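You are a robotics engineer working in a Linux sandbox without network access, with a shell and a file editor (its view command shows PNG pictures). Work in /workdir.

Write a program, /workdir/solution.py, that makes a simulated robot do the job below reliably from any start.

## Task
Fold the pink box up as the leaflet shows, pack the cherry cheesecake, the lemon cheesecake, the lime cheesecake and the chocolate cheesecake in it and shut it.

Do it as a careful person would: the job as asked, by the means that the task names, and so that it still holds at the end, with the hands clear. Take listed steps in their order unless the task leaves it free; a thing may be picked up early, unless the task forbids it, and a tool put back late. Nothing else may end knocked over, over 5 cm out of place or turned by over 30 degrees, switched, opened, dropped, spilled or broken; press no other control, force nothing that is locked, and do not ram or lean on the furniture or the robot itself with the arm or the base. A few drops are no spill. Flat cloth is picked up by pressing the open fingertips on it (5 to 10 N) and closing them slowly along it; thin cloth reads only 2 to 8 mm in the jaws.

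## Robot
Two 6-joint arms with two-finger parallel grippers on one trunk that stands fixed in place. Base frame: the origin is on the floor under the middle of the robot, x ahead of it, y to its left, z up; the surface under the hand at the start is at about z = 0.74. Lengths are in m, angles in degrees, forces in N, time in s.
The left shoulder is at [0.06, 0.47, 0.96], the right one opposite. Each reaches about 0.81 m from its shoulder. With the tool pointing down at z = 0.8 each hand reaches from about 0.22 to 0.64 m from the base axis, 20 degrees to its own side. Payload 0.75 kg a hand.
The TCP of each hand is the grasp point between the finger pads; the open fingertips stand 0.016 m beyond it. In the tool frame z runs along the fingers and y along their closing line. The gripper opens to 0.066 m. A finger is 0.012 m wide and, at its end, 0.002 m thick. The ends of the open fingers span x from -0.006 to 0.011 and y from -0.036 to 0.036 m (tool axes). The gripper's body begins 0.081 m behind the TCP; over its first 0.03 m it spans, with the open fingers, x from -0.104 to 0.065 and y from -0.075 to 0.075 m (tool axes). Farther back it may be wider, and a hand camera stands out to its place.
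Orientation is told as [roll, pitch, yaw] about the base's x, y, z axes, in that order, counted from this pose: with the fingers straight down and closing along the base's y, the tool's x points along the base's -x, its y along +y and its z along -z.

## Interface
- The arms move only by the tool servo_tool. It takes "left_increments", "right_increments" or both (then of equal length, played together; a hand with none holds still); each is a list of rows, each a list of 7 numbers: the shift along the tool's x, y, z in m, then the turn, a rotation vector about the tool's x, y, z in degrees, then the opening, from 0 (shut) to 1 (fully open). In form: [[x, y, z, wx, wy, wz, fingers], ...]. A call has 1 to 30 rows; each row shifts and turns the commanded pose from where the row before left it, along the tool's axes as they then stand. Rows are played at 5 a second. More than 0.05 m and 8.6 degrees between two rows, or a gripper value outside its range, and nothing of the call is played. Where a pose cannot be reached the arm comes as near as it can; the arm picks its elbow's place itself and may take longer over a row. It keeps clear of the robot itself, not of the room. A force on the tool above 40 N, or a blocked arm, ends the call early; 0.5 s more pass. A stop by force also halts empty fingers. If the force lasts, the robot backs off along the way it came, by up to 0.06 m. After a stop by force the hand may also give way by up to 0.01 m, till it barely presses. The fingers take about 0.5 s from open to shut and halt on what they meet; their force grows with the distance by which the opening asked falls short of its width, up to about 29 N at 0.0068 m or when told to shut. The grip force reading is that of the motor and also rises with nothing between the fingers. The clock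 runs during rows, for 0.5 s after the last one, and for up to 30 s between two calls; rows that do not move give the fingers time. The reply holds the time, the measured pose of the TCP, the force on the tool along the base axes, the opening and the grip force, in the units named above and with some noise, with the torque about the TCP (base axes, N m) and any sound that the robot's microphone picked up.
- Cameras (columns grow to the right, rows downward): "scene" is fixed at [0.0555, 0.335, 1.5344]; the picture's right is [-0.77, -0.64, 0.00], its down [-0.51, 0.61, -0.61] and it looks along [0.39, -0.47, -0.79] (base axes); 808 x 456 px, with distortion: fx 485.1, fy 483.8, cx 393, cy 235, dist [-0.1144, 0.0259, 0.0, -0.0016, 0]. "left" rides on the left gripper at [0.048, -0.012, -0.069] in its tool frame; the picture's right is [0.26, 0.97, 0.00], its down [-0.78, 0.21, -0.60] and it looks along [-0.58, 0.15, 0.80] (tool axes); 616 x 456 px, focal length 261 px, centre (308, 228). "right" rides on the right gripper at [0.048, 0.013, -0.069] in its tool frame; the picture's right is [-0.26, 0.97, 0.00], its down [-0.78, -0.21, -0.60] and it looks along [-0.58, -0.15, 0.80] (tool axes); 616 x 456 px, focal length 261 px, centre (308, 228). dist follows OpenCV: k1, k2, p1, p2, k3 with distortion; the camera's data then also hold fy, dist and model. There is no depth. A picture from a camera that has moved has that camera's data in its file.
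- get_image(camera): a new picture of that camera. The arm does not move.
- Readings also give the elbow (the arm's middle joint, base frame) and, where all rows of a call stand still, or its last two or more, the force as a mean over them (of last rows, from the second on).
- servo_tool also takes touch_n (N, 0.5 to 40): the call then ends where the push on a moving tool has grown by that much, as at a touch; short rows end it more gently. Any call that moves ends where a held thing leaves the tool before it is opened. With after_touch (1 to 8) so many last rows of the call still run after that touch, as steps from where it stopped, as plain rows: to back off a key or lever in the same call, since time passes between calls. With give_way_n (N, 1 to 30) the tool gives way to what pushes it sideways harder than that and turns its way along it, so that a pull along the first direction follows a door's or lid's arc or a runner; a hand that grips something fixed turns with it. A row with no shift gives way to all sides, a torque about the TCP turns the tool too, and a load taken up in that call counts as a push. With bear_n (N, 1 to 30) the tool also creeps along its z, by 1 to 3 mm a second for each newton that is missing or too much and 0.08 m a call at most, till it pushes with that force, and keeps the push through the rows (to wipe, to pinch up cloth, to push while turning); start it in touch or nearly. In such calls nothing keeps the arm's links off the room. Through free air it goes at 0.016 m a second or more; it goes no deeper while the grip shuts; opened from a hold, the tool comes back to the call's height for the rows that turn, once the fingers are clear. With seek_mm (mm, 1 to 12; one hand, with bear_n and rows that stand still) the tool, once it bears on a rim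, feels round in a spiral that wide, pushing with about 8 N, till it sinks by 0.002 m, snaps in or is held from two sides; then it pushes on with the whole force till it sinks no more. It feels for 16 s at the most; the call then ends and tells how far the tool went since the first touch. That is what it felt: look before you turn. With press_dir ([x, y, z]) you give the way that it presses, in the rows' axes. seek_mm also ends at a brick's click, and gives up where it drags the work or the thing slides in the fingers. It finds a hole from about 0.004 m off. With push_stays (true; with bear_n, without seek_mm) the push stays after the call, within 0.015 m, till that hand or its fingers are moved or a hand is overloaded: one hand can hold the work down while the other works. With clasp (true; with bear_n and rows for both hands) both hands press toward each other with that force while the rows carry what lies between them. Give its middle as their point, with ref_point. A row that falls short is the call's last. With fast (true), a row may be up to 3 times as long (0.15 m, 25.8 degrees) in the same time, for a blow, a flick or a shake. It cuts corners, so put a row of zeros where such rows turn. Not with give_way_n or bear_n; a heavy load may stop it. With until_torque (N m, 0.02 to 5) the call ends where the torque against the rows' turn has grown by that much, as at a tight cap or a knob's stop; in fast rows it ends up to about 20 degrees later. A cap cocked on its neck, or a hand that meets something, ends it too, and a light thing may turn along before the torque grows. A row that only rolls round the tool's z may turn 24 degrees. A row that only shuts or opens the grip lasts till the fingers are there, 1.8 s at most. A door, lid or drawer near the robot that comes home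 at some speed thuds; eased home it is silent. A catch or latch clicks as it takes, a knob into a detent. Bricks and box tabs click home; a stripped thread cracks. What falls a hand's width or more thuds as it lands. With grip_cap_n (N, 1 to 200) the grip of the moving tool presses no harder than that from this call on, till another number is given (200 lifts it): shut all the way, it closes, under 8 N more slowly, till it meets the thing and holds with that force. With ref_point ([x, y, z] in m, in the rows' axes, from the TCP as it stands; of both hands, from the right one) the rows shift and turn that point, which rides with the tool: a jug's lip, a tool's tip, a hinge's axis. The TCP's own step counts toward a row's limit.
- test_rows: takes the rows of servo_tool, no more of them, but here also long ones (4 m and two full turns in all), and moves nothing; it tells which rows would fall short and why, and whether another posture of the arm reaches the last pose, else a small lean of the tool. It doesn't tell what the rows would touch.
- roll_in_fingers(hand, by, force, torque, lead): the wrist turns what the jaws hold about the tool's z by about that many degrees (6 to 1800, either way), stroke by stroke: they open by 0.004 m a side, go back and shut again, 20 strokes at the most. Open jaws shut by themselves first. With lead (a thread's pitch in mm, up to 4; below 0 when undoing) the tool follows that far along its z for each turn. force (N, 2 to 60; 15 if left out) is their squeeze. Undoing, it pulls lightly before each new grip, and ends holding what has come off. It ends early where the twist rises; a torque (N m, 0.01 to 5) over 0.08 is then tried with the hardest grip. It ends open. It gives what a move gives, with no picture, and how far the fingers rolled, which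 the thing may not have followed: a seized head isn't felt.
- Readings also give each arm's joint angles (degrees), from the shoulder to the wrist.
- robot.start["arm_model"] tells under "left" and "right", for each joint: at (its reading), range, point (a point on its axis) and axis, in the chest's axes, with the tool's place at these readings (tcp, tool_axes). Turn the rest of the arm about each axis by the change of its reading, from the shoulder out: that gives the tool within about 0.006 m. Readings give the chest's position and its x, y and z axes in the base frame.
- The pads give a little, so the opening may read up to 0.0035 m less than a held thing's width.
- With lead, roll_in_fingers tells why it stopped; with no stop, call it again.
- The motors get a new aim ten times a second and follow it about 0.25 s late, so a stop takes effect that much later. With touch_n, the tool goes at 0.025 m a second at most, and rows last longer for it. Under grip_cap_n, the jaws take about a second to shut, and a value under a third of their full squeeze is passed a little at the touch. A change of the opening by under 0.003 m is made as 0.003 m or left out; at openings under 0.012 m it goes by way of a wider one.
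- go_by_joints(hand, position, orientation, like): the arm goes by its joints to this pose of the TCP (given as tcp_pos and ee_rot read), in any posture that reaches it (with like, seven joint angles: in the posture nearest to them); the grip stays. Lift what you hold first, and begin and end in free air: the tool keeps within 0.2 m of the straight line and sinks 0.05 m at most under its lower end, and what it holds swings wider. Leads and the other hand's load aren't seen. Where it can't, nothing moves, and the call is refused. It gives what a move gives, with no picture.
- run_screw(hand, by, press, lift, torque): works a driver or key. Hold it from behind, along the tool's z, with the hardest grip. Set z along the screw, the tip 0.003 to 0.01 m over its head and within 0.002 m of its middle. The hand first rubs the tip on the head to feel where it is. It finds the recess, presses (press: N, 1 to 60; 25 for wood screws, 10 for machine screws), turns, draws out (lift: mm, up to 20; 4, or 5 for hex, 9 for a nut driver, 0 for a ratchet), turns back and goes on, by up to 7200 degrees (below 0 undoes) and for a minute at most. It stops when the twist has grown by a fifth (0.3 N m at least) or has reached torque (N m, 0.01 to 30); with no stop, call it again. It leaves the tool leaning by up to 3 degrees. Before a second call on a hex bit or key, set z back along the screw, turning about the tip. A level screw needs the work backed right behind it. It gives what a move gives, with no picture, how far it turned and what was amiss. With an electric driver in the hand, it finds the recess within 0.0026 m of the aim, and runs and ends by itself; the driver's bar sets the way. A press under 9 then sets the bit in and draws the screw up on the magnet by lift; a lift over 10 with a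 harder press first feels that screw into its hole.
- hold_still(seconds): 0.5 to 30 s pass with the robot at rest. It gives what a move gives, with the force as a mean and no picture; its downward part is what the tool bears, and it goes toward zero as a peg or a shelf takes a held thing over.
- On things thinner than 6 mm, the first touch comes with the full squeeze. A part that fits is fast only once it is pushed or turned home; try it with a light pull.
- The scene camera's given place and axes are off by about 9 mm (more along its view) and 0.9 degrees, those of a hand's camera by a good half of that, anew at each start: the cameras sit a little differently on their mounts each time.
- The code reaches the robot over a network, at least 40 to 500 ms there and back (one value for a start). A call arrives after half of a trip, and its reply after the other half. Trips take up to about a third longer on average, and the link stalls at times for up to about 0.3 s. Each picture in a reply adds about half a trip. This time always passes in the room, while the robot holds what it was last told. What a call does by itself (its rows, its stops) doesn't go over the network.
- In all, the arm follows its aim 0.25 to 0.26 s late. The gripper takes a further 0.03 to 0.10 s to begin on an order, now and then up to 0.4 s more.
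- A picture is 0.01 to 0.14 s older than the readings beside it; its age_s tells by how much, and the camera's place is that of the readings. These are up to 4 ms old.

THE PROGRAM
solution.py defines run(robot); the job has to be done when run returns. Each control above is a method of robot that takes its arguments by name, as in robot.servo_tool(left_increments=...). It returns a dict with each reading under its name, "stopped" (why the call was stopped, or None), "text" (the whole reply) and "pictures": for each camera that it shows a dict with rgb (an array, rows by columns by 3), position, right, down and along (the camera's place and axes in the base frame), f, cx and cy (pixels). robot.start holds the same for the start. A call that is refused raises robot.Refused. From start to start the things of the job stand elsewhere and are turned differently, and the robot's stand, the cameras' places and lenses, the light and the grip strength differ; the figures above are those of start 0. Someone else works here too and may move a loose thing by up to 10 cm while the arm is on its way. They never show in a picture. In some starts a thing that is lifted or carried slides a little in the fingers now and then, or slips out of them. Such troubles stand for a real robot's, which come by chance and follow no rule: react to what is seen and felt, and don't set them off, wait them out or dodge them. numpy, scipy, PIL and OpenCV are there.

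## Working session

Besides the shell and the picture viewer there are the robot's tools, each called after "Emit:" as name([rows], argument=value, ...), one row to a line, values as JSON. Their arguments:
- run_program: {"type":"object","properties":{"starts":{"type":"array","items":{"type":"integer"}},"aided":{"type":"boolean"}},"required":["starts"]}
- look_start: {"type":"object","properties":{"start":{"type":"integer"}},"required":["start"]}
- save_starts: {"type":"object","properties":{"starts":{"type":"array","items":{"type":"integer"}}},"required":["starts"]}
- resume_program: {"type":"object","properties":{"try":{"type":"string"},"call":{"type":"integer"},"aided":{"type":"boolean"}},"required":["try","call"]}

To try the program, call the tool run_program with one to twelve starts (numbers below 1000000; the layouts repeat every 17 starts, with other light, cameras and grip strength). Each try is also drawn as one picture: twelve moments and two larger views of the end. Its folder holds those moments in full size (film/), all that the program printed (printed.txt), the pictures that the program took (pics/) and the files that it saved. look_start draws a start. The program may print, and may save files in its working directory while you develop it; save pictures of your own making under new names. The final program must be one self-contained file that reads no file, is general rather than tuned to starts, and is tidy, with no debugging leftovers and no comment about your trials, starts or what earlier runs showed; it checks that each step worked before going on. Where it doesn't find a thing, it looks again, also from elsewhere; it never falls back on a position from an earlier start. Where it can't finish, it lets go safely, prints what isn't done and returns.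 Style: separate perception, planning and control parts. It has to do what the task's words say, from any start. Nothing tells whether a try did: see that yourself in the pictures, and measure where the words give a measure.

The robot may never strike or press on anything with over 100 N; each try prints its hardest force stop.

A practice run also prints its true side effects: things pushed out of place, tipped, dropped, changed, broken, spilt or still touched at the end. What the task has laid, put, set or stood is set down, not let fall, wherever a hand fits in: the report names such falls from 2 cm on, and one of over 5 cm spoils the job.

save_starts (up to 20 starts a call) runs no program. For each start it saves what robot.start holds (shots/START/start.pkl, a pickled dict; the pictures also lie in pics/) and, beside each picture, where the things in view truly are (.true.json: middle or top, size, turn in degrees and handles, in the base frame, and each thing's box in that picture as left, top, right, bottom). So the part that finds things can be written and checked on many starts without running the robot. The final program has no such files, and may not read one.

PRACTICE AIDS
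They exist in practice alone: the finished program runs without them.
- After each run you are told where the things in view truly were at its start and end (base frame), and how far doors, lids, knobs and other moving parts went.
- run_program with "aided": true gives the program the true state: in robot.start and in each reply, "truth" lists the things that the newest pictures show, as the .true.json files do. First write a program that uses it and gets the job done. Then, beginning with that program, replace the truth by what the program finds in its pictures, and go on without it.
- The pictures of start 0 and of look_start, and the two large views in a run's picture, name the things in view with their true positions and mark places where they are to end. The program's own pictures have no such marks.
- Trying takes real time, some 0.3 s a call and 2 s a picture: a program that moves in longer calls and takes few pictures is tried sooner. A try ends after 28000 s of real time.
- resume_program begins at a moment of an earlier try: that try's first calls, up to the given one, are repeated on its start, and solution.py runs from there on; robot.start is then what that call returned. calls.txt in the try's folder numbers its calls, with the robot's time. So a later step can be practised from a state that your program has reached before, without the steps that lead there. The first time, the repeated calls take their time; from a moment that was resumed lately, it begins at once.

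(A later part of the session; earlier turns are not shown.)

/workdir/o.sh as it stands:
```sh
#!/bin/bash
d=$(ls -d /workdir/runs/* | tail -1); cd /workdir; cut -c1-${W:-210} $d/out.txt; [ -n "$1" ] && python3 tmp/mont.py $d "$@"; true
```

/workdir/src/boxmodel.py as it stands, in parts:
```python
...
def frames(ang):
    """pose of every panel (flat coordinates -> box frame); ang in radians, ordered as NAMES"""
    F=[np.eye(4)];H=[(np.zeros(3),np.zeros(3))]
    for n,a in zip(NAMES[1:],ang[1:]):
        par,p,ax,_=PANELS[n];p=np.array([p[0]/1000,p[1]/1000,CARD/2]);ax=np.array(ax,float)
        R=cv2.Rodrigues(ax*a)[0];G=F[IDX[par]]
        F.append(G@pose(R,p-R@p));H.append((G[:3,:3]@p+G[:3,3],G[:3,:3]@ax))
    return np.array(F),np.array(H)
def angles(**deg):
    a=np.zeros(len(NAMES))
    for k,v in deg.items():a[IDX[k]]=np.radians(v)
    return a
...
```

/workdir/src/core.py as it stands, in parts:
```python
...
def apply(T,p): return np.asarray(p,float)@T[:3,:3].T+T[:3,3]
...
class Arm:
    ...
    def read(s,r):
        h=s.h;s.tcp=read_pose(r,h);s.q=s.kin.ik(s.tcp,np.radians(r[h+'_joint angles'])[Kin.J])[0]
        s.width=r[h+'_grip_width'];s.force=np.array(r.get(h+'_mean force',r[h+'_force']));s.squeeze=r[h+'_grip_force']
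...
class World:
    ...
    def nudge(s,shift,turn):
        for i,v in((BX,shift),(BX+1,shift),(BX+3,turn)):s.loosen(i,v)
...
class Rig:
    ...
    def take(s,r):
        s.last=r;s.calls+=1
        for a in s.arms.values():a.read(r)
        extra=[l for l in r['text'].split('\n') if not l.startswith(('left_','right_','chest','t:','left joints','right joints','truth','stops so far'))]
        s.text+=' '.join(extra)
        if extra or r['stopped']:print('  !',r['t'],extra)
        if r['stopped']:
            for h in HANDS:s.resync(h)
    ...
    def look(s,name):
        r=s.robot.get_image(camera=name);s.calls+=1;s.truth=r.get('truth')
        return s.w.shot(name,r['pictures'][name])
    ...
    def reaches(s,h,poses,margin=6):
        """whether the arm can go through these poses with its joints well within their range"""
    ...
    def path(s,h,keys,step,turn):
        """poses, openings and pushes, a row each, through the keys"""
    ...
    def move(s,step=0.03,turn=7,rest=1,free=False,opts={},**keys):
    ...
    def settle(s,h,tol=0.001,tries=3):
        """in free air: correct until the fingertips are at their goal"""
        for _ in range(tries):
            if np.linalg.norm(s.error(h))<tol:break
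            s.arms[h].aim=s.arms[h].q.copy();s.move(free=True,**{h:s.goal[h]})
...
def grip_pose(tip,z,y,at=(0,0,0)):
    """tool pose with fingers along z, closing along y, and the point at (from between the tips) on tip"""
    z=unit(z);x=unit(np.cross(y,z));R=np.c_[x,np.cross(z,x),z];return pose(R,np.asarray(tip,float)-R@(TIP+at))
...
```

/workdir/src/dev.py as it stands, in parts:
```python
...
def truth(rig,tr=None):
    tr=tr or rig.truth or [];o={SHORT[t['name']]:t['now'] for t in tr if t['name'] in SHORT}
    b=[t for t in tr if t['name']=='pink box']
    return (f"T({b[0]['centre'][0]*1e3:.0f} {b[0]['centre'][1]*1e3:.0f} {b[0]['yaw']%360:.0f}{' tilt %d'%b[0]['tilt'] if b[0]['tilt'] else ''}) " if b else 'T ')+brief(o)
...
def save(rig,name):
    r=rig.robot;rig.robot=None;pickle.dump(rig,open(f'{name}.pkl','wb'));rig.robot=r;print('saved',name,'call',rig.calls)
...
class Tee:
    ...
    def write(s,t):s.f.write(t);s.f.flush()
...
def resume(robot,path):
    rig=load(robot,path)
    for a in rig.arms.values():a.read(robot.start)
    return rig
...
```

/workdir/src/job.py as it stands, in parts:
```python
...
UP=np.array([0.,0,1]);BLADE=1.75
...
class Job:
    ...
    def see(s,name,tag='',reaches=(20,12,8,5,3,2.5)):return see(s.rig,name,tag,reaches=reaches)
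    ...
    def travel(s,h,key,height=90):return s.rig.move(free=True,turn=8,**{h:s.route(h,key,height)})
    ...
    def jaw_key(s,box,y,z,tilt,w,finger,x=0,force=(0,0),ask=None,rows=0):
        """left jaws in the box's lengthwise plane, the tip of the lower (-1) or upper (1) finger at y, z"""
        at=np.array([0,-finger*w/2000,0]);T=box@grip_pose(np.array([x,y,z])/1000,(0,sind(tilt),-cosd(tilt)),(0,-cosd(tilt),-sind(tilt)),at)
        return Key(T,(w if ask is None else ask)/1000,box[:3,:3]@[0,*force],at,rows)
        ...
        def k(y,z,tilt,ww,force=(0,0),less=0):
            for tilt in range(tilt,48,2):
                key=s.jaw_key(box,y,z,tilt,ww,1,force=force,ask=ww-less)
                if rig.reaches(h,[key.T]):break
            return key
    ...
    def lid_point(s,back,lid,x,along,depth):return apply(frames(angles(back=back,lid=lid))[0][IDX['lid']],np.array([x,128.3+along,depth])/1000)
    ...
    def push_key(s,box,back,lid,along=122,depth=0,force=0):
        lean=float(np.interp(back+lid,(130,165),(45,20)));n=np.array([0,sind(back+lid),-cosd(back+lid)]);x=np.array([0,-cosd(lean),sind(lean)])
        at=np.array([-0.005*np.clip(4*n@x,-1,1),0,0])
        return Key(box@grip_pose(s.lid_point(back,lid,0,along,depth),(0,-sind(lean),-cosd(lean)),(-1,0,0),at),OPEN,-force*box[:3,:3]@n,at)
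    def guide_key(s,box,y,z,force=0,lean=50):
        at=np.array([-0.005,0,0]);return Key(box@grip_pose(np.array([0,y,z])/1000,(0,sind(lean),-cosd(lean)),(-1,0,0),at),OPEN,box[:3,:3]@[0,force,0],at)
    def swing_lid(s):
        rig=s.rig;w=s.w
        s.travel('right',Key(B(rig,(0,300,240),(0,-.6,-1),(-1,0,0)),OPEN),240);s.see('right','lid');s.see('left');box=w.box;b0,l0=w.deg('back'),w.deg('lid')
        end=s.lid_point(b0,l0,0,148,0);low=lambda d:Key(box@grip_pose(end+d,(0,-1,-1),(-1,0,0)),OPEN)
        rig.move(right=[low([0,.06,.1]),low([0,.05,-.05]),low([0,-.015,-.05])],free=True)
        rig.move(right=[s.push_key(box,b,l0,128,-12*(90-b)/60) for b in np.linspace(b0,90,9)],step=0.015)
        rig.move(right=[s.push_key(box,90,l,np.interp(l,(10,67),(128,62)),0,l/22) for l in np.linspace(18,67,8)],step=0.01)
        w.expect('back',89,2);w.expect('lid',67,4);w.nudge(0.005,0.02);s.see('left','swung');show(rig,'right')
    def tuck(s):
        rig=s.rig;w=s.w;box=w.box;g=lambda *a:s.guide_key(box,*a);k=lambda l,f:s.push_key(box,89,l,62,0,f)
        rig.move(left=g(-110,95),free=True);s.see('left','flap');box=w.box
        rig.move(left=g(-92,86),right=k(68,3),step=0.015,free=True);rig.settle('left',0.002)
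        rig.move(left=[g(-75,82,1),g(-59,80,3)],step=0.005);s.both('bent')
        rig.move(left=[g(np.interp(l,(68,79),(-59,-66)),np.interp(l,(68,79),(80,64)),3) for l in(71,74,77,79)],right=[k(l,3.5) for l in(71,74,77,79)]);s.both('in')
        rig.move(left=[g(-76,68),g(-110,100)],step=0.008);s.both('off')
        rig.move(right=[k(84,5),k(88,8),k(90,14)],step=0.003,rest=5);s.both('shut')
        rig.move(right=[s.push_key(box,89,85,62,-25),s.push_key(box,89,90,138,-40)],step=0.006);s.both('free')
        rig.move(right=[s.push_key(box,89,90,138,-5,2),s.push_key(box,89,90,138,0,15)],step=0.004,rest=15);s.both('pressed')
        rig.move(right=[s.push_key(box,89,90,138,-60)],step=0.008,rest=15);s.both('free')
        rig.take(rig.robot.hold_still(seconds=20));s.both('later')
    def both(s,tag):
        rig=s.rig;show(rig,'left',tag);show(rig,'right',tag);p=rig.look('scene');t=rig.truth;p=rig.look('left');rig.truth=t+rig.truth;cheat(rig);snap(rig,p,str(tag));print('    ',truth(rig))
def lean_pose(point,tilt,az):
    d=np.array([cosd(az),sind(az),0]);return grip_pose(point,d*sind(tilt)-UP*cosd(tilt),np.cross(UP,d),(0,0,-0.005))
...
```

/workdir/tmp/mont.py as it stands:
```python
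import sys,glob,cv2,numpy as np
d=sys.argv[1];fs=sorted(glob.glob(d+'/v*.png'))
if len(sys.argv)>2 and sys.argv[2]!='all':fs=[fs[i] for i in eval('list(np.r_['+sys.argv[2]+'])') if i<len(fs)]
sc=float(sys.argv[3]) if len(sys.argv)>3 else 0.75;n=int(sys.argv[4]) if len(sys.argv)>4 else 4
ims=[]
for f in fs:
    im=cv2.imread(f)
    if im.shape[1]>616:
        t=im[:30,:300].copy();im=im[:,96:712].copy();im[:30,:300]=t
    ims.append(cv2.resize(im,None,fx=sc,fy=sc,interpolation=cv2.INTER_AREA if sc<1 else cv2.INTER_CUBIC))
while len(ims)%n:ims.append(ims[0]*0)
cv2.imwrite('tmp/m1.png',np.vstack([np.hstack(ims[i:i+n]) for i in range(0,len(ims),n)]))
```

```bash
cd /workdir; ./o.sh all 0.75 4
```

```text
0 lid r 113/119 E(337 -100 181) sR89 sL89 bR89 bL89 fR90 fL90 wR93 wL94 F90 T75 I104 B17 L10 P55 | T(337 -95 182) sR88 sL88 wR92 wL94 F90 T75 I104 L9 P55
1  l 227/270 E(337 -100 181) sR89 sL89 bR89 bL89 fR90 fL90 wR93 wL95 F90 T75 I104 B17 L10 P55 | T(337 -95 182) sR88 sL88 wR92 wL94 F90 T75 I104 L9 P55
2 swung l 115/135 E(336 -100 180) sR89 sL89 bR90 bL89 fR90 fL90 wR93 wL95 F90 T75 I104 B89 L68 P55 | T(337 -95 181) sR88 sL88 bR90 bL90 wR92 wL94 T75 I104 B90 L68 P54
   r tip [2 21 76] err [2 -0 -1] F [3 3 3] w 65.7 sq 0
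saved swung call 421
3 flap l 63/78 E(337 -100 180) sR89 sL89 bR90 bL89 fR90 fL90 wR93 wL95 F90 T75 I104 B89 L68 P55 | T(337 -95 181) sR88 bR90 bL90 wR92 wL94 F90 T75 I104 B90 L68 P54
  bent l tip [-2 -68 67] err [-2 -6 -9] F [1 -8 -3] w 65.9 sq 0
  bent r tip [-0 22 79] err [-0 -1 2] F [1 4 11] w 66.0 sq 1
     T(339 -94 181) sR88 bR90 bL90 wR92 wL94 F90 T75 I104 B90 L64 P104
  in l tip [-2 -74 56] err [-2 -4 -4] F [-3 -2 1] w 65.9 sq 0
  in r tip [-1 16 74] err [-1 -1 8] F [6 14 19] w 66.0 sq 1
     T(339 -90 181) sR88 sL88 bR92 bL92 wR92 wL94 F90 T75 I104 B91 L69 P105
  off l tip [1 -115 94] err [1 -2 -2] F [-3 4 -3] w 66.0 sq 0
  off r tip [-0 13 67] err [-0 -4 1] F [-0 1 4] w 65.7 sq 0
  cheat pose
     T(340 -82 182) sR88 sL88 bR89 bL89 wR92 wL93 F90 T75 I104 B86 L80 P59
  shut l tip [2 -98 94] err [2 -3 -2] F [-3 4 -3] w 66.0 sq 0
  shut r tip [4 29 57] err [-0 -2 2] F [1 1 16] w 65.7 sq 0
     T(340 -82 182) sR89 sL89 bR90 wR92 wL93 F90 T75 B88 L89 P23
  free l tip [2 -98 95] err [2 -3 -2] F [-2 3 -3] w 66.0 sq 0
  free r tip [3 -41 96] err [1 3 -0] F [4 5 -0] w 65.7 sq 0
     T(337 -83 181) sR89 sL89 bR89 wR92 wL93 F90 T75 I104 B86 L75 P44
  pressed l tip [2 -98 96] err [2 -3 0] F [-2 2 -3] w 66.0 sq 0
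  pressed r tip [3 -45 52] err [1 -0 -4] F [-2 -4 13] w 65.1 sq 0
     T(337 -84 181) sR89 sL89 bR89 wR91 wL93 F90 T75 I104 B87 L93 P-47
  free l tip [2 -98 97] err [2 -3 1] F [-1 2 -2] w 66.0 sq 0
  free r tip [4 -43 116] err [2 0 0] F [0 -0 -3] w 65.7 sq 0
     T(334 -89 182) sR89 sL89 bR89 bL89 wR91 wL93 F90 T75 I104 B85 L71 P-4
  later l tip [2 -98 100] err [1 -3 4] F [-1 1 -2] w 66.0 sq 0
  later r tip [2 -45 123] err [-0 -1 7] F [-1 -1 -2] w 65.7 sq 0
     T(334 -89 182) sR89 sL89 bL89 wR91 wL93 F90 T75 I104 B84 L70 P-4
saved tucked call 451
```

View /workdir/tmp/m1.png

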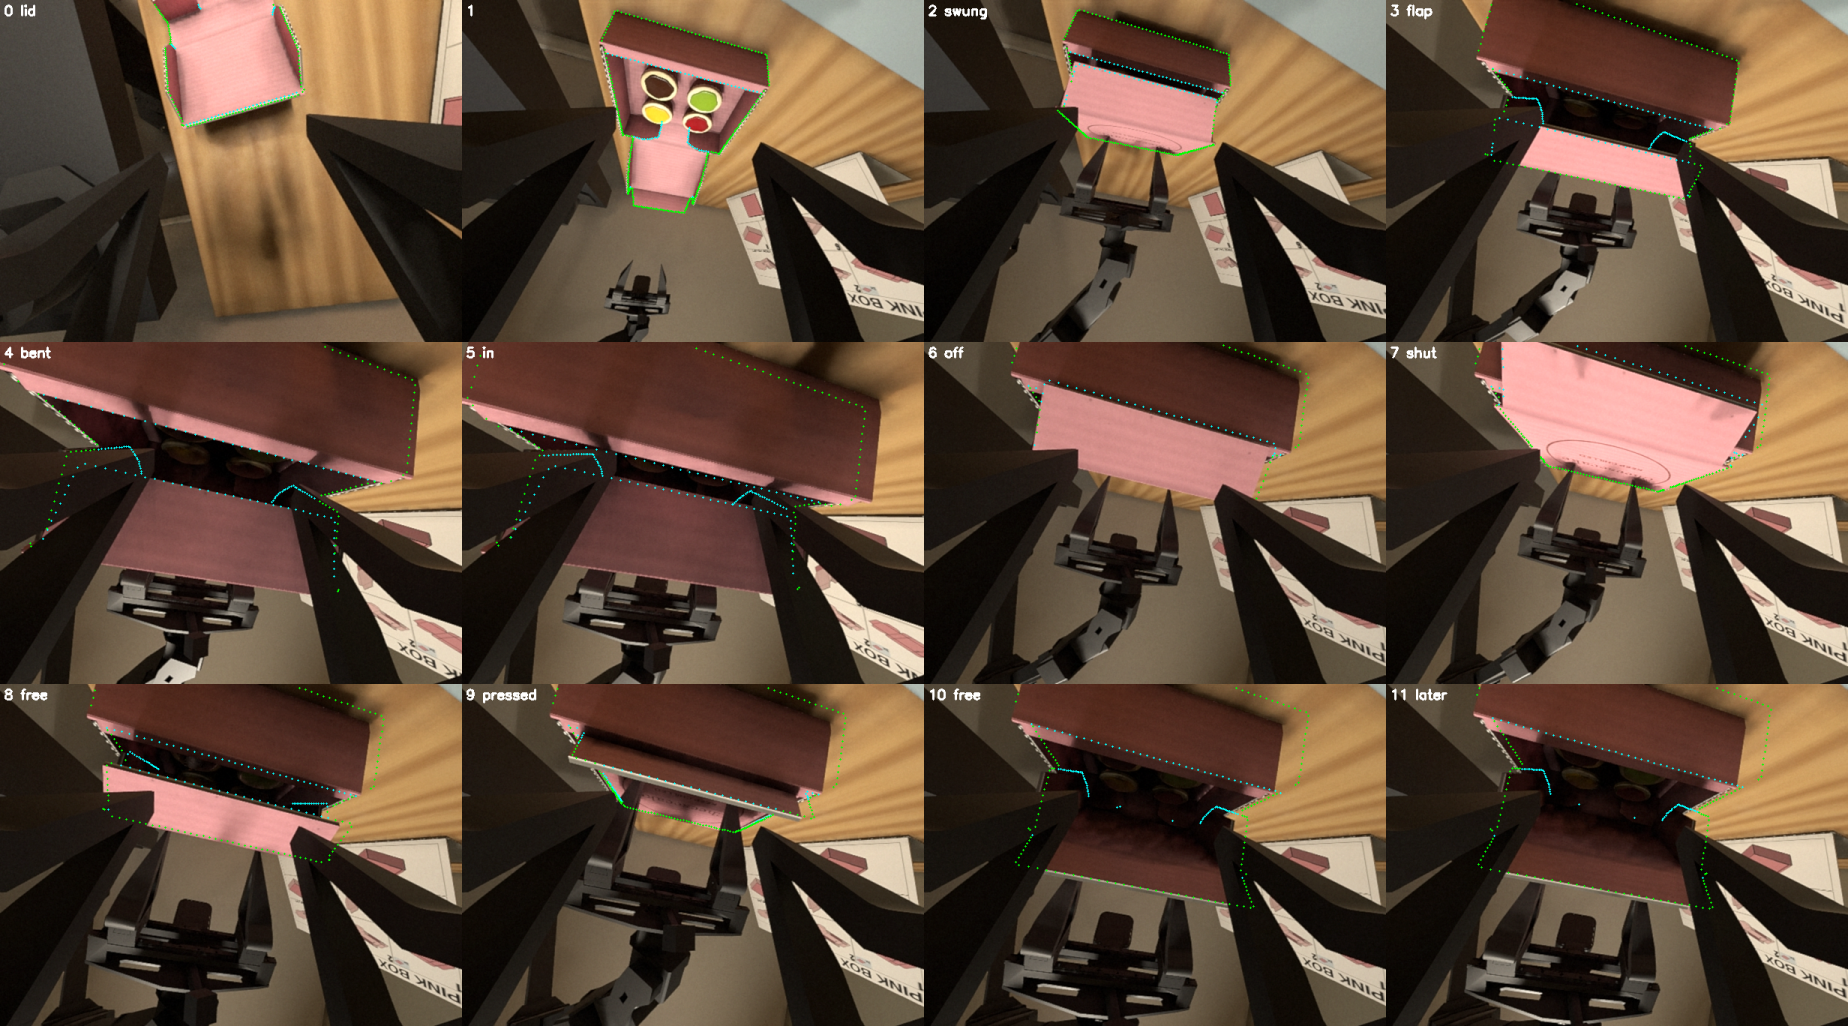

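```bash
cd /workdir; python3 - <<'E'
s=open('src/job.py').read()
a=s.index("    def guide_key(");b=s.index("    def swing_lid(")
s=s[:a]+"""    def guide_key(s,box,lid,flap,d,off=0,force=0,lean=50,back=88):
        F=frames(angles(back=back,lid=lid,flap=flap))[0][IDX['flap']];at=np.array([-0.005*np.clip((back+lid+flap-180-lean)/15,-1,1),0,0])
        return Key(box@grip_pose(apply(F,np.array([0,276.2+d,-off])/1000),(0,sind(lean),-cosd(lean)),(-1,0,0),at),OPEN,force*box[:3,:3]@F[:3,2],at)
"""+s[b:]
a=s.index("        rig.move(left=g(-110,95),free=True)");b=s.index("        rig.move(right=[k(84,5)")
s=s[:a]+"""        rig.move(left=g(69,55,24,35),free=True);s.see('left','flap');box=w.box
        rig.move(left=g(69,55,24,8),right=k(68,3),step=0.015,free=True);rig.settle('left',0.002)
        rig.move(left=[g(69,p,24,0,(p-55)/25) for p in(60,70,80,90,100,108)],step=0.005);s.both('bent')
        rig.move(left=[g(l+1,108,np.interp(l,(68,79),(24,17)),0,2.5) for l in(71,74,77,79)],right=[k(l,3.5) for l in(71,74,77,79)]);s.both('in')
        rig.move(left=[g(78,100,12,10),g(70,80,12,40),g(60,70,12,90)],step=0.008);s.both('off')
"""+s[b:]
open('src/job.py','w').write(s)
E
cat > solution.py <<'E'
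import sys;sys.path.insert(0,'/workdir/src')
from job import *
def run(robot):
    rig=resume(robot,'/workdir/runs/043_start4/swung.pkl');w=rig.w;j=Job(rig);h='left'
    j.tuck();save(rig,'tucked')
E
```

```text
(no output)
```

Emit:
resume_program(try="043_start4", call=421, aided=true)

```text
start 4: the program ran to its end; ended at 882 s after 29 calls; force stops 0; side effects: cake box flap is still touched; picture: runs/044_start4/film.png
truly, at the start (base frame, m): pink box middle [0.416, -0.178, 0.741], turned -168.0 degrees; cherry cheesecake middle [0.618, 0.057, 0.762], turned 82.0 degrees; pink box inside top [0.417, -0.18, 0.743], turned -168.0 degrees; lemon cheesecake middle [0.539, 0.069, 0.762], turned 132.0 degrees; lime cheesecake middle [0.459, 0.08, 0.762], turned -178.0 degrees; chocolate cheesecake middle [0.38, 0.091, 0.762], turned -128.0 degrees; pink box right side middle [0.313, -0.2, 0.741], turned to -0.0 degrees (shut 90.0, open 0.0); pink box inner wall middle [0.383, -0.022, 0.741], turned to 0.0 degrees (shut 90.0, open 0.0); pink box right back ear middle [0.334, -0.301, 0.741], turned to 0.0 degrees (shut 90.0, open 0.0); cake board middle [0.499, 0.074, 0.745], turned 82.0 degrees; pink box back wall middle [0.438, -0.279, 0.741], turned to -0.0 degrees (shut 90.0, open 0.0); pink box wall top middle [0.389, -0.049, 0.741], turned to -0.0 degrees (shut 90.0, open 0.0); pink box right front ear middle [0.291, -0.097, 0.741], turned to -0.0 degrees (shut 90.0, open 0.0); pink box front wall middle [0.395, -0.076, 0.741], turned to -0.0 degrees (shut 90.0, open 0.0); pink box left side middle [0.52, -0.156, 0.741], turned to -0.0 degrees (shut 90.0, open 0.0); pink box right lid wing middle [0.365, -0.399, 0.741],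 turned to 0.0 degrees (shut 90.0, open 0.0)
truly, at the end (base frame, m): pink box middle [0.334, -0.112, 0.741], turned -179.0 degrees; cherry cheesecake middle [0.366, -0.15, 0.755], turned 29.0 degrees; pink box inside top [0.334, -0.114, 0.743], turned -179.0 degrees; lemon cheesecake middle [0.303, -0.15, 0.755], turned 82.0 degrees; lime cheesecake middle [0.363, -0.095, 0.755], turned 136.0 degrees; chocolate cheesecake middle [0.302, -0.092, 0.755], turned -168.0 degrees; pink box lid flap middle [0.333, -0.041, 0.857], turned to 4.3 degrees (shut 90.0, open 0.0); pink box wall top middle [0.332, -0.036, 0.791], turned to 74.8 degrees (shut 90.0, open 0.0); pink box lid middle [0.335, -0.128, 0.82], turned to 71.3 degrees (shut 90.0, open 0.0); pink box front wall middle [0.332, -0.033, 0.766], turned to 89.6 degrees (shut 90.0, open 0.0); pink box left lid wing middle [0.41, -0.115, 0.805], turned to 92.9 degrees (shut 90.0, open 0.0); pink box right lid wing middle [0.258, -0.119, 0.805], turned to 91.3 degrees (shut 90.0, open 0.0); pink box left side middle [0.416, -0.11, 0.766], turned to 89.1 degrees (shut 90.0, open 0.0); pink box right side middle [0.252, -0.114, 0.766], turned to 89.0 degrees (shut 90.0, open 0.0); pink box back wall middle [0.336, -0.193, 0.766], turned to 84.7 degrees (shut 90.0, open 0.0); cake board middle [0.498, 0.075, 0.745], turned 82.0 degrees
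truly, parts that move: pink box right side turns from 90 (shut) to 0 (open) degrees: -0 at the start, -0 to 89.1 on the way, 89 at the end; pink box inner wall turns from 90 (shut) to 0 (open) degrees: 0 at the start, 0 to 103.9 on the way, 103.9 at the end; pink box right back ear turns from 90 (shut) to 0 (open) degrees: 0 at the start, 0 to 93.1 on the way, 89.2 at the end; pink box back wall turns from 90 (shut) to 0 (open) degrees: -0 at the start, -0 to 90.7 on the way, 84.7 at the end; pink box wall top turns from 90 (shut) to 0 (open) degrees: -0 at the start, -0 to 75 on the way, 74.8 at the end; pink box right front ear turns from 90 (shut) to 0 (open) degrees: -0 at the start, -0 to -0 on the way, -0 at the end; pink box front wall turns from 90 (shut) to 0 (open) degrees: -0 at the start, -0 to 89.7 on the way, 89.6 at the end; pink box left side turns from 90 (shut) to 0 (open) degrees: -0 at the start, -0 to 89.1 on the way, 89.1 at the end
```

```bash
cd /workdir; ./o.sh all 0.6 5
```

```text
0 flap l 18/33 E(337 -100 180) sR89 sL89 bR90 bL89 fR90 fL90 wR93 wL95 F90 T75 I104 B89 L68 P55 | T(337 -95 181) sR88 sL88 bR90 bL90 wR92 wL94 T75 B90 L68 P54
  bent l tip [-1 -64 80] err [-1 -2 -1] F [2 -6 2] w 66.0 sq 0
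  bent r tip [2 21 76] err [2 -1 -1] F [-1 -2 -1] w 65.7 sq 0
     T(337 -107 181) sR88 sL88 bR89 bL89 wR92 wL93 F90 T75 I104 B86 L79 P64
  in l tip [0 -69 60] err [0 -2 -0] F [-0 -1 3] w 65.8 sq 0
  in r tip [2 19 64] err [2 2 -2] F [3 5 4] w 65.8 sq 0
     T(337 -108 181) sR88 sL88 bR90 bL90 wR92 wL93 F90 T75 B88 L84 P57
  off l tip [1 -108 195] err [1 -1 -2] F [1 0 -4] w 66.0 sq 0
  off r tip [1 17 64] err [1 -0 -2] F [2 2 2] w 65.8 sq 1
     T(337 -108 181) sR88 sL88 bR91 bL91 wR92 wL93 F90 T75 B89 L83 P55
  shut l tip [0 -108 197] err [0 0 0] F [-0 0 -3] w 66.0 sq 0
  shut r tip [1 14 57] err [1 1 2] F [5 9 20] w 66.0 sq 1
     T(337 -108 181) sR89 sL89 bR93 bL93 wR92 wL93 F90 T75 B91 L87 P17
  free l tip [-0 -108 200] err [-0 0 3] F [-0 1 -2] w 66.0 sq 0
  free r tip [1 -59 95] err [1 3 -1] F [3 5 1] w 65.7 sq 0
     T(336 -108 181) sR89 sL89 bR90 bL89 wR92 wL93 F90 T75 B87 L77 P38
  pressed l tip [-1 -107 202] err [-1 0 5] F [-1 1 -2] w 66.0 sq 0
  pressed r tip [-1 -62 57] err [-1 1 1] F [-2 1 20] w 65.4 sq 0
     T(336 -108 181) sR89 sL89 bR89 bL89 wR91 wL93 F90 T75 B87 L92 P-18
  free l tip [-1 -108 204] err [-1 0 7] F [-1 2 -2] w 66.0 sq 0
  free r tip [1 -59 115] err [1 3 -1] F [-0 0 -3] w 65.7 sq 0
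  cheat pose
     T(334 -112 181) sR89 sL89 bR89 bL89 wR91 wL93 F90 T75 B85 L73 P3
  later l tip [-6 -119 207] err [-2 0 10] F [-1 1 -1] w 66.0 sq 0
  later r tip [-4 -73 122] err [-0 0 6] F [-1 -1 -2] w 65.7 sq 0
     T(334 -112 181) sR89 sL89 bL89 wR91 wL93 F90 T75 B85 L71 P4
saved tucked call 450
```

View /workdir/tmp/m1.png

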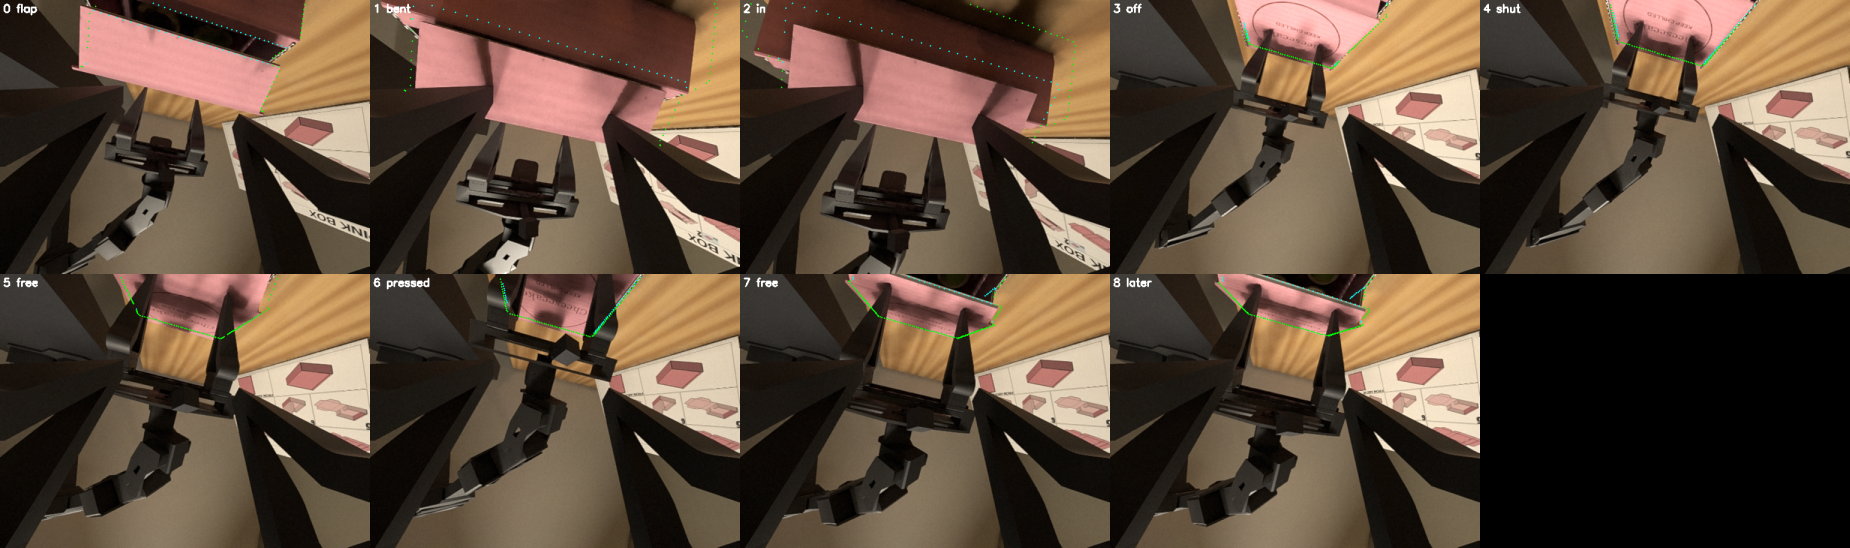

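```bash
cd /workdir; python3 - <<'E'
s=open('src/job.py').read()
a=s.index("    def guide_key(");b=s.index("    def swing_lid(")
s=s[:a]+"""    def guide_key(s,box,slope,flap,d,off=0,force=0,tilt=45,back=86,width=28):
        F=frames(angles(back=back,lid=180-slope-back,flap=flap))[0][IDX['flap']];p=apply(F,np.array([0,276.2+d,-off])/1000)*1000
        return s.jaw_key(box,p[1],p[2],tilt,width,-1,force=force*F[1:3,2])
    def top_key(s,box,slope,tilt,width,force=0,off=0,along=128,back=86):
        p=s.lid_point(back,180-slope-back,0,along,-off)*1000
        return s.jaw_key(box,p[1],p[2],tilt,width,1,force=(0,-force))
"""+s[b:]
a=s.index("    def tuck(");b=s.index("    def both(")
s=s[:a]+"""    def tuck(s):
        rig=s.rig;w=s.w;box=w.box;g=lambda *a,**k:s.guide_key(box,*a,**k);t=lambda *a,**k:s.top_key(box,*a,**k)
        s.travel('left',g(23,55,22,30,back=90),150);s.see('left','flap');box=w.box
        rig.move(left=g(23,55,22,8,back=90),step=0.015,free=True);rig.settle('left',0.002);rig.move(left=g(23,60,22),step=0.005);s.both('touch')
        back=lambda y,z,f=0:Key(box@grip_pose(np.array([0,y,z])/1000,(0,-1,-1),(-1,0,0),(0.005,0,0)),OPEN,box[:3,:3]@[0,-f,0])
        rig.move(right=[s.push_key(box,90,67,62,-25),back(100,90),back(94,38)],free=True);rig.settle('right',0.002);rig.move(right=back(84,38,1),step=0.005);s.both('backed')
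        rig.move(left=[g(23,p,22,0,(p-55)/20) for p in(70,80,90,100,106)],right=back(84,38,2.5),step=0.005);s.both('bent')
        rig.move(left=[g(a,np.interp(a,(12,17),(100,106)),22,0,2.5) for a in(20,17,14,12)]);s.both('in')
        rig.move(left=[t(11,30,30,2),t(10,10,32,2),t(9,3,32,2)],turn=5);s.both('rolled')
        rig.move(left=[t(5,3,32,3),t(1,3,32,5),t(0,3,32,12)],step=0.004,rest=10);s.both('shut')
        rig.move(left=[t(0,3,32,0,5),t(0,3,32,0,50)],right=back(110,70),step=0.006);s.both('free')
        s.travel('left',Key(lean_pose((0.335,0.04,TABLE+0.17),30,-90),OPEN),120);rig.take(rig.robot.hold_still(seconds=20));s.both('later')
"""+s[b:]
open('src/job.py','w').write(s)
E
```

```text
(no output)
```

Emit:
resume_program(try="043_start4", call=421, aided=true)

```text
start 4: the program ran to its end; ended at 881 s after 33 calls; force stops 0; side effects: none; picture: runs/045_start4/film.png
truly, at the start (base frame, m): pink box middle [0.416, -0.178, 0.741], turned -168.0 degrees; cherry cheesecake middle [0.618, 0.057, 0.762], turned 82.0 degrees; pink box inside top [0.417, -0.18, 0.743], turned -168.0 degrees; lemon cheesecake middle [0.539, 0.069, 0.762], turned 132.0 degrees; lime cheesecake middle [0.459, 0.08, 0.762], turned -178.0 degrees; chocolate cheesecake middle [0.38, 0.091, 0.762], turned -128.0 degrees; pink box right side middle [0.313, -0.2, 0.741], turned to -0.0 degrees (shut 90.0, open 0.0); pink box inner wall middle [0.383, -0.022, 0.741], turned to 0.0 degrees (shut 90.0, open 0.0); pink box right back ear middle [0.334, -0.301, 0.741], turned to 0.0 degrees (shut 90.0, open 0.0); cake board middle [0.499, 0.074, 0.745], turned 82.0 degrees; pink box back wall middle [0.438, -0.279, 0.741], turned to -0.0 degrees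 (shut 90.0, open 0.0); pink box wall top middle [0.389, -0.049, 0.741], turned to -0.0 degrees (shut 90.0, open 0.0); pink box right front ear middle [0.291, -0.097, 0.741], turned to -0.0 degrees (shut 90.0, open 0.0); pink box front wall middle [0.395, -0.076, 0.741], turned to -0.0 degrees (shut 90.0, open 0.0); pink box left side middle [0.52, -0.156, 0.741], turned to -0.0 degrees (shut 90.0, open 0.0); pink box right lid wing middle [0.365, -0.399, 0.741], turned to 0.0 degrees (shut 90.0, open 0.0)
truly, at the end (base frame, m): pink box middle [0.337, -0.094, 0.741], turned -178.0 degrees; pink box back wall middle [0.339, -0.174, 0.766], turned to 87.4 degrees (shut 90.0, open 0.0); pink box left back ear middle [0.394, -0.168, 0.766], turned to 89.6 degrees (shut 90.0, open 0.0); pink box lid middle [0.337, -0.101, 0.792], turned to 91.5 degrees (shut 90.0, open 0.0); pink box wall top middle [0.335, -0.018, 0.791], turned to 75.3 degrees (shut 90.0, open 0.0); pink box right lid wing middle [0.261, -0.1, 0.773], turned to 91.4 degrees (shut 90.0, open 0.0); pink box right side middle [0.255, -0.096, 0.766], turned to 89.1 degrees (shut 90.0, open 0.0); pink box left side middle [0.419, -0.092, 0.766], turned to 89.1 degrees (shut 90.0, open 0.0); pink box lid flap middle [0.335, -0.026, 0.773], turned to 87.8 degrees (shut 90.0, open 0.0); pink box front wall middle [0.335, -0.015, 0.766], turned to 89.6 degrees (shut 90.0, open 0.0); pink box inner wall middle [0.335, -0.022, 0.768], turned to 103.9 degrees (shut 90.0, open 0.0); cake board middle [0.498, 0.075, 0.745], turned 82.0 degrees; box leaflet middle [0.72, -0.347, 0.873], turned -103.0 degrees
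truly, parts that move: pink box right side turns from 90 (shut) to 0 (open) degrees: -0 at the start, -0 to 89.1 on the way, 89.1 at the end; pink box inner wall turns from 90 (shut) to 0 (open) degrees: 0 at the start, 0 to 103.9 on the way, 103.9 at the end; pink box right back ear turns from 90 (shut) to 0 (open) degrees: 0 at the start, 0 to 0 on the way, 0 at the end; pink box back wall turns from 90 (shut) to 0 (open) degrees: -0 at the start, -0 to 90.4 on the way, 87.4 at the end; pink box wall top turns from 90 (shut) to 0 (open) degrees: -0 at the start, -0 to 75.3 on the way, 75.3 at the end; pink box right front ear turns from 90 (shut) to 0 (open) degrees: -0 at the start, -0 to -0 on the way, -0 at the end; pink box front wall turns from 90 (shut) to 0 (open) degrees: -0 at the start, -0 to 90.5 on the way, 89.6 at the end; pink box left side turns from 90 (shut) to 0 (open) degrees: -0 at the start, -0 to 89.1 on the way, 89.1 at the end
```

```bash
cd /workdir; ./o.sh all 0.6 5
```

```text
0 flap l 37/57 E(337 -100 180) sR89 sL89 bR90 bL89 fR90 fL90 wR93 wL95 F90 T75 I104 B89 L68 P55 | T(337 -95 181) sR88 sL88 wR92 wL94 F90 T75 B90 L68 P54
  touch l tip [-3 -64 106] err [-3 -2 -0] F [5 -7 2] w 27.0 sq 0
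  touch r tip [2 21 76] err [2 -0 -1] F [2 4 2] w 65.7 sq 0
     T(338 -95 181) sR88 sL88 wR92 wL94 F90 T75 B90 L69 P64
  backed l tip [-3 -62 107] err [-3 0 0] F [3 -4 3] w 27.0 sq 1
  backed r tip [-1 85 35] err [-1 -2 1] F [3 3 2] w 65.7 sq 0
     T(338 -96 181) sR88 sL88 wR92 wL94 F90 T75 B88 L71 P62
  bent l tip [-4 -50 99] err [-4 -2 2] F [2 -8 2] w 27.3 sq 0
  bent r tip [-2 86 35] err [-2 -2 0] F [2 5 2] w 65.7 sq 0
     T(338 -95 181) sR88 sL88 wR92 wL94 F90 T75 I104 B86 L70 P104
  in l tip [-3 -58 70] err [-3 -3 1] F [-1 -2 3] w 27.9 sq 2
  in r tip [-2 85 35] err [-2 -2 0] F [2 4 2] w 65.7 sq 0
     T(338 -95 181) sR88 sL88 wR91 wL93 F90 T75 I104 B86 L82 P99
  rolled l tip [-1 -59 75] err [-1 1 4] F [4 -9 2] w 31.1 sq 0
  rolled r tip [-2 84 35] err [-2 -3 0] F [2 2 2] w 65.7 sq 0
     T(337 -94 182) sR88 sL88 wR91 wL93 F90 T75 I104 B86 L83 P92
  shut l tip [-0 -62 55] err [-0 -1 4] F [-1 2 19] w 30.9 sq 0
  shut r tip [-2 84 35] err [-2 -4 0] F [1 1 2] w 65.7 sq 0
     T sR89 sL89 wR91 wL93 F90 T75 I104 B87 L92 P88
  free l tip [-2 -59 108] err [-2 3 6] F [1 -1 -4] w 30.9 sq 0
  free r tip [2 113 66] err [2 -1 -0] F [-3 -3 -3] w 65.7 sq 0
     T sR89 sL89 wR91 wL93 F90 T75 I104 B87 L92 P88
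  later l tip [1 -140 166] err [0 -3 1] F [-3 3 -1] w 65.9 sq 0
  later r tip [3 114 69] err [3 0 2] F [-2 -1 -3] w 65.7 sq 0
     T(337 -94 182) sR89 sL89 wR91 wL93 F90 T75 I104 B87 L92 P88
saved tucked call 454
```

View /workdir/tmp/m1.png

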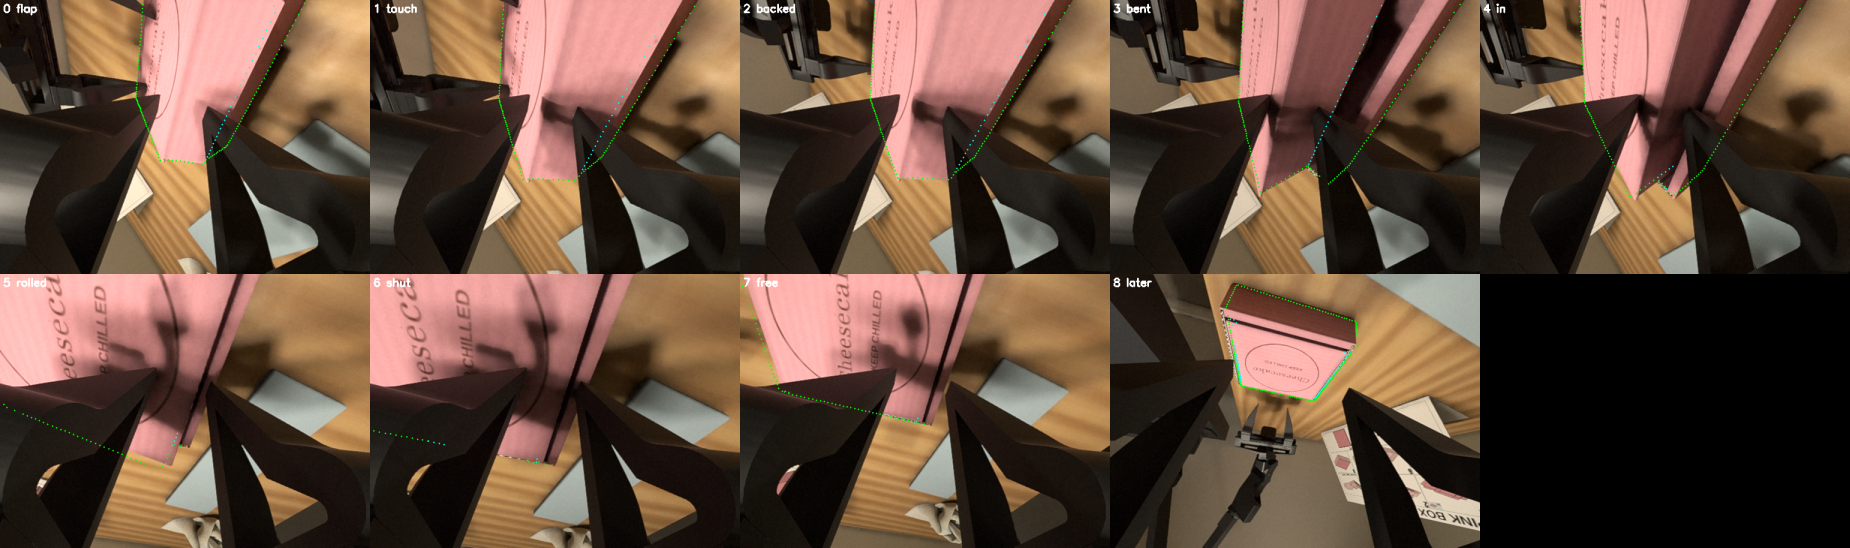

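```bash
cd /workdir; cat > solution.py <<'E'
import sys;sys.path.insert(0,'/workdir/src')
from job import *
def run(robot):
    rig=resume(robot,'/workdir/runs/045_start4/tucked.pkl');w=rig.w;j=Job(rig);h='left'
    w.nudge(.003,.01);j.see('left');box=w.box
    k=lambda z,f=0:Key(box@grip_pose(np.array([0,-73,z])/1000,(0,sind(3),-cosd(3)),(-1,0,0)),OPEN,-f*UP)
    print(rig.reaches(h,[k(53).T]));j.travel(h,k(90));j.see(h);box=w.box
    rig.move(left=k(61),step=0.012,free=True);rig.settle(h);rig.move(left=[k(54,4),k(52,24)],step=0.003,rest=3);j.both('press')
    rig.take(robot.hold_still(seconds=25));j.both('held')
    rig.move(left=[k(54),k(100)],step=0.01);j.both('off')
    j.travel('left',Key(lean_pose((0.335,0.04,TABLE+0.17),30,-90),OPEN),120)
    for t in(3,10,30,30):rig.take(robot.hold_still(seconds=t));rig.look('left');print(t,truth(rig))
E
```

```text
(no output)
```

Emit:
resume_program(try="045_start4", call=454, aided=true)

```text
start 4: the program ran to its end; ended at 997 s after 24 calls; force stops 0; side effects: none; picture: runs/046_start4/film.png
truly, at the start (base frame, m): pink box middle [0.416, -0.178, 0.741], turned -168.0 degrees; cherry cheesecake middle [0.618, 0.057, 0.762], turned 82.0 degrees; pink box inside top [0.417, -0.18, 0.743], turned -168.0 degrees; lemon cheesecake middle [0.539, 0.069, 0.762], turned 132.0 degrees; lime cheesecake middle [0.459, 0.08, 0.762], turned -178.0 degrees; chocolate cheesecake middle [0.38, 0.091, 0.762], turned -128.0 degrees; pink box right side middle [0.313, -0.2, 0.741], turned to -0.0 degrees (shut 90.0, open 0.0); pink box inner wall middle [0.383, -0.022, 0.741], turned to 0.0 degrees (shut 90.0, open 0.0); pink box right back ear middle [0.334, -0.301, 0.741], turned to 0.0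 degrees (shut 90.0, open 0.0); cake board middle [0.499, 0.074, 0.745], turned 82.0 degrees; pink box back wall middle [0.438, -0.279, 0.741], turned to -0.0 degrees (shut 90.0, open 0.0); pink box wall top middle [0.389, -0.049, 0.741], turned to -0.0 degrees (shut 90.0, open 0.0); pink box right front ear middle [0.291, -0.097, 0.741], turned to -0.0 degrees (shut 90.0, open 0.0); pink box front wall middle [0.395, -0.076, 0.741], turned to -0.0 degrees (shut 90.0, open 0.0); pink box left side middle [0.52, -0.156, 0.741], turned to -0.0 degrees (shut 90.0, open 0.0); pink box right lid wing middle [0.365, -0.399, 0.741], turned to 0.0 degrees (shut 90.0, open 0.0)
truly, at the end (base frame, m): pink box back wall middle [0.339, -0.173, 0.766], turned to 87.4 degrees (shut 90.0, open 0.0); pink box left back ear middle [0.394, -0.167, 0.766], turned to 89.5 degrees (shut 90.0, open 0.0); pink box lid middle [0.337, -0.1, 0.791], turned to 92.3 degrees (shut 90.0, open 0.0); pink box wall top middle [0.335, -0.017, 0.791], turned to 86.9 degrees (shut 90.0, open 0.0); pink box right lid wing middle [0.261, -0.099, 0.772], turned to 91.3 degrees (shut 90.0, open 0.0); pink box right side middle [0.255, -0.095, 0.766], turned to 89.2 degrees (shut 90.0, open 0.0); pink box left side middle [0.419, -0.09, 0.766], turned to 89.2 degrees (shut 90.0, open 0.0); pink box lid flap middle [0.335, -0.025, 0.771], turned to 85.9 degrees (shut 90.0, open 0.0); pink box front wall middle [0.335, -0.013, 0.766], turned to 89.5 degrees (shut 90.0, open 0.0); pink box inner wall middle [0.335, -0.02, 0.767], turned to 93.6 degrees (shut 90.0, open 0.0); cake board middle [0.498, 0.075, 0.745], turned 82.0 degrees; box leaflet middle [0.72, -0.347, 0.873], turned -103.0 degrees
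truly, parts that move: pink box right side turns from 90 (shut) to 0 (open) degrees: -0 at the start, -0 to 89.2 on the way, 89.2 at the end; pink box inner wall turns from 90 (shut) to 0 (open) degrees: 0 at the start, 0 to 103.9 on the way, 93.6 at the end; pink box right back ear turns from 90 (shut) to 0 (open) degrees: 0 at the start, 0 to 0 on the way, 0 at the end; pink box back wall turns from 90 (shut) to 0 (open) degrees: -0 at the start, -0 to 90.4 on the way, 87.4 at the end; pink box wall top turns from 90 (shut) to 0 (open) degrees: -0 at the start, -0 to 86.9 on the way, 86.9 at the end; pink box right front ear turns from 90 (shut) to 0 (open) degrees: -0 at the start, -0 to -0 on the way, -0 at the end; pink box front wall turns from 90 (shut) to 0 (open) degrees: -0 at the start, -0 to 90.5 on the way, 89.5 at the end; pink box left side turns from 90 (shut) to 0 (open) degrees: -0 at the start, -0 to 89.2 on the way, 89.2 at the end
```

```bash
cd /workdir; ./o.sh; tail -4 runs/046_start4/calls.txt
```

```text
0  l 134/167 E(335 -97 181) sR89 sL89 bR90 bL89 fR90 fL90 wR91 wL93 F90 T75 I104 B87 L92 P88 | T(337 -94 182) sR89 sL89 wR91 wL93 F90 T75 I104 B87 L92 P88
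True
1  l 95/113 E(334 -97 181) sR89 sL89 bR90 bL89 fR90 fL90 wR91 wL93 F90 T75 I104 B87 L92 P88 | T(337 -94 182) sR89 sL89 wR91 wL93 F90 T75 I104 B87 L92 P88
  press l tip [-0 -73 54] err [-0 0 2] F [-0 1 23] w 66.0 sq 0
  press r tip [0 117 70] err [2 0 3] F [-1 -0 -2] w 65.7 sq 0
     T sR89 sL89 wR91 wL93 F90 T84 I97 B87 L92 P86
  held l tip [-1 -73 53] err [-1 -0 1] F [0 1 26] w 66.0 sq 0
  held r tip [-0 117 71] err [2 0 5] F [-1 -0 -1] w 65.7 sq 0
     T sR89 sL89 wR91 wL93 F90 T87 I94 B87 L92 P86
  off l tip [-1 -72 105] err [-1 1 5] F [0 -0 -3] w 65.9 sq 0
  off r tip [-0 117 71] err [2 -0 5] F [-0 0 -1] w 65.7 sq 0
     T sR89 sL89 wR91 wL93 F90 T87 I94 B87 L92 P86
3 T(337 -93 182) sR89 sL89 wR91 wL93 F90 T87 I94 B87 L92 P86
10 T(337 -93 182) sR89 sL89 wR91 wL93 F90 T87 I94 B87 L92 P86
30 T sR89 sL89 wR91 wL93 F90 T87 I94 B87 L92 P86
30 T sR89 sL89 wR91 wL93 F90 T87 I94 B87 L92 P86
475 965.9 s hold_still
476 965.9 s get_image
477 996.5 s hold_still
478 996.6 s get_image
```

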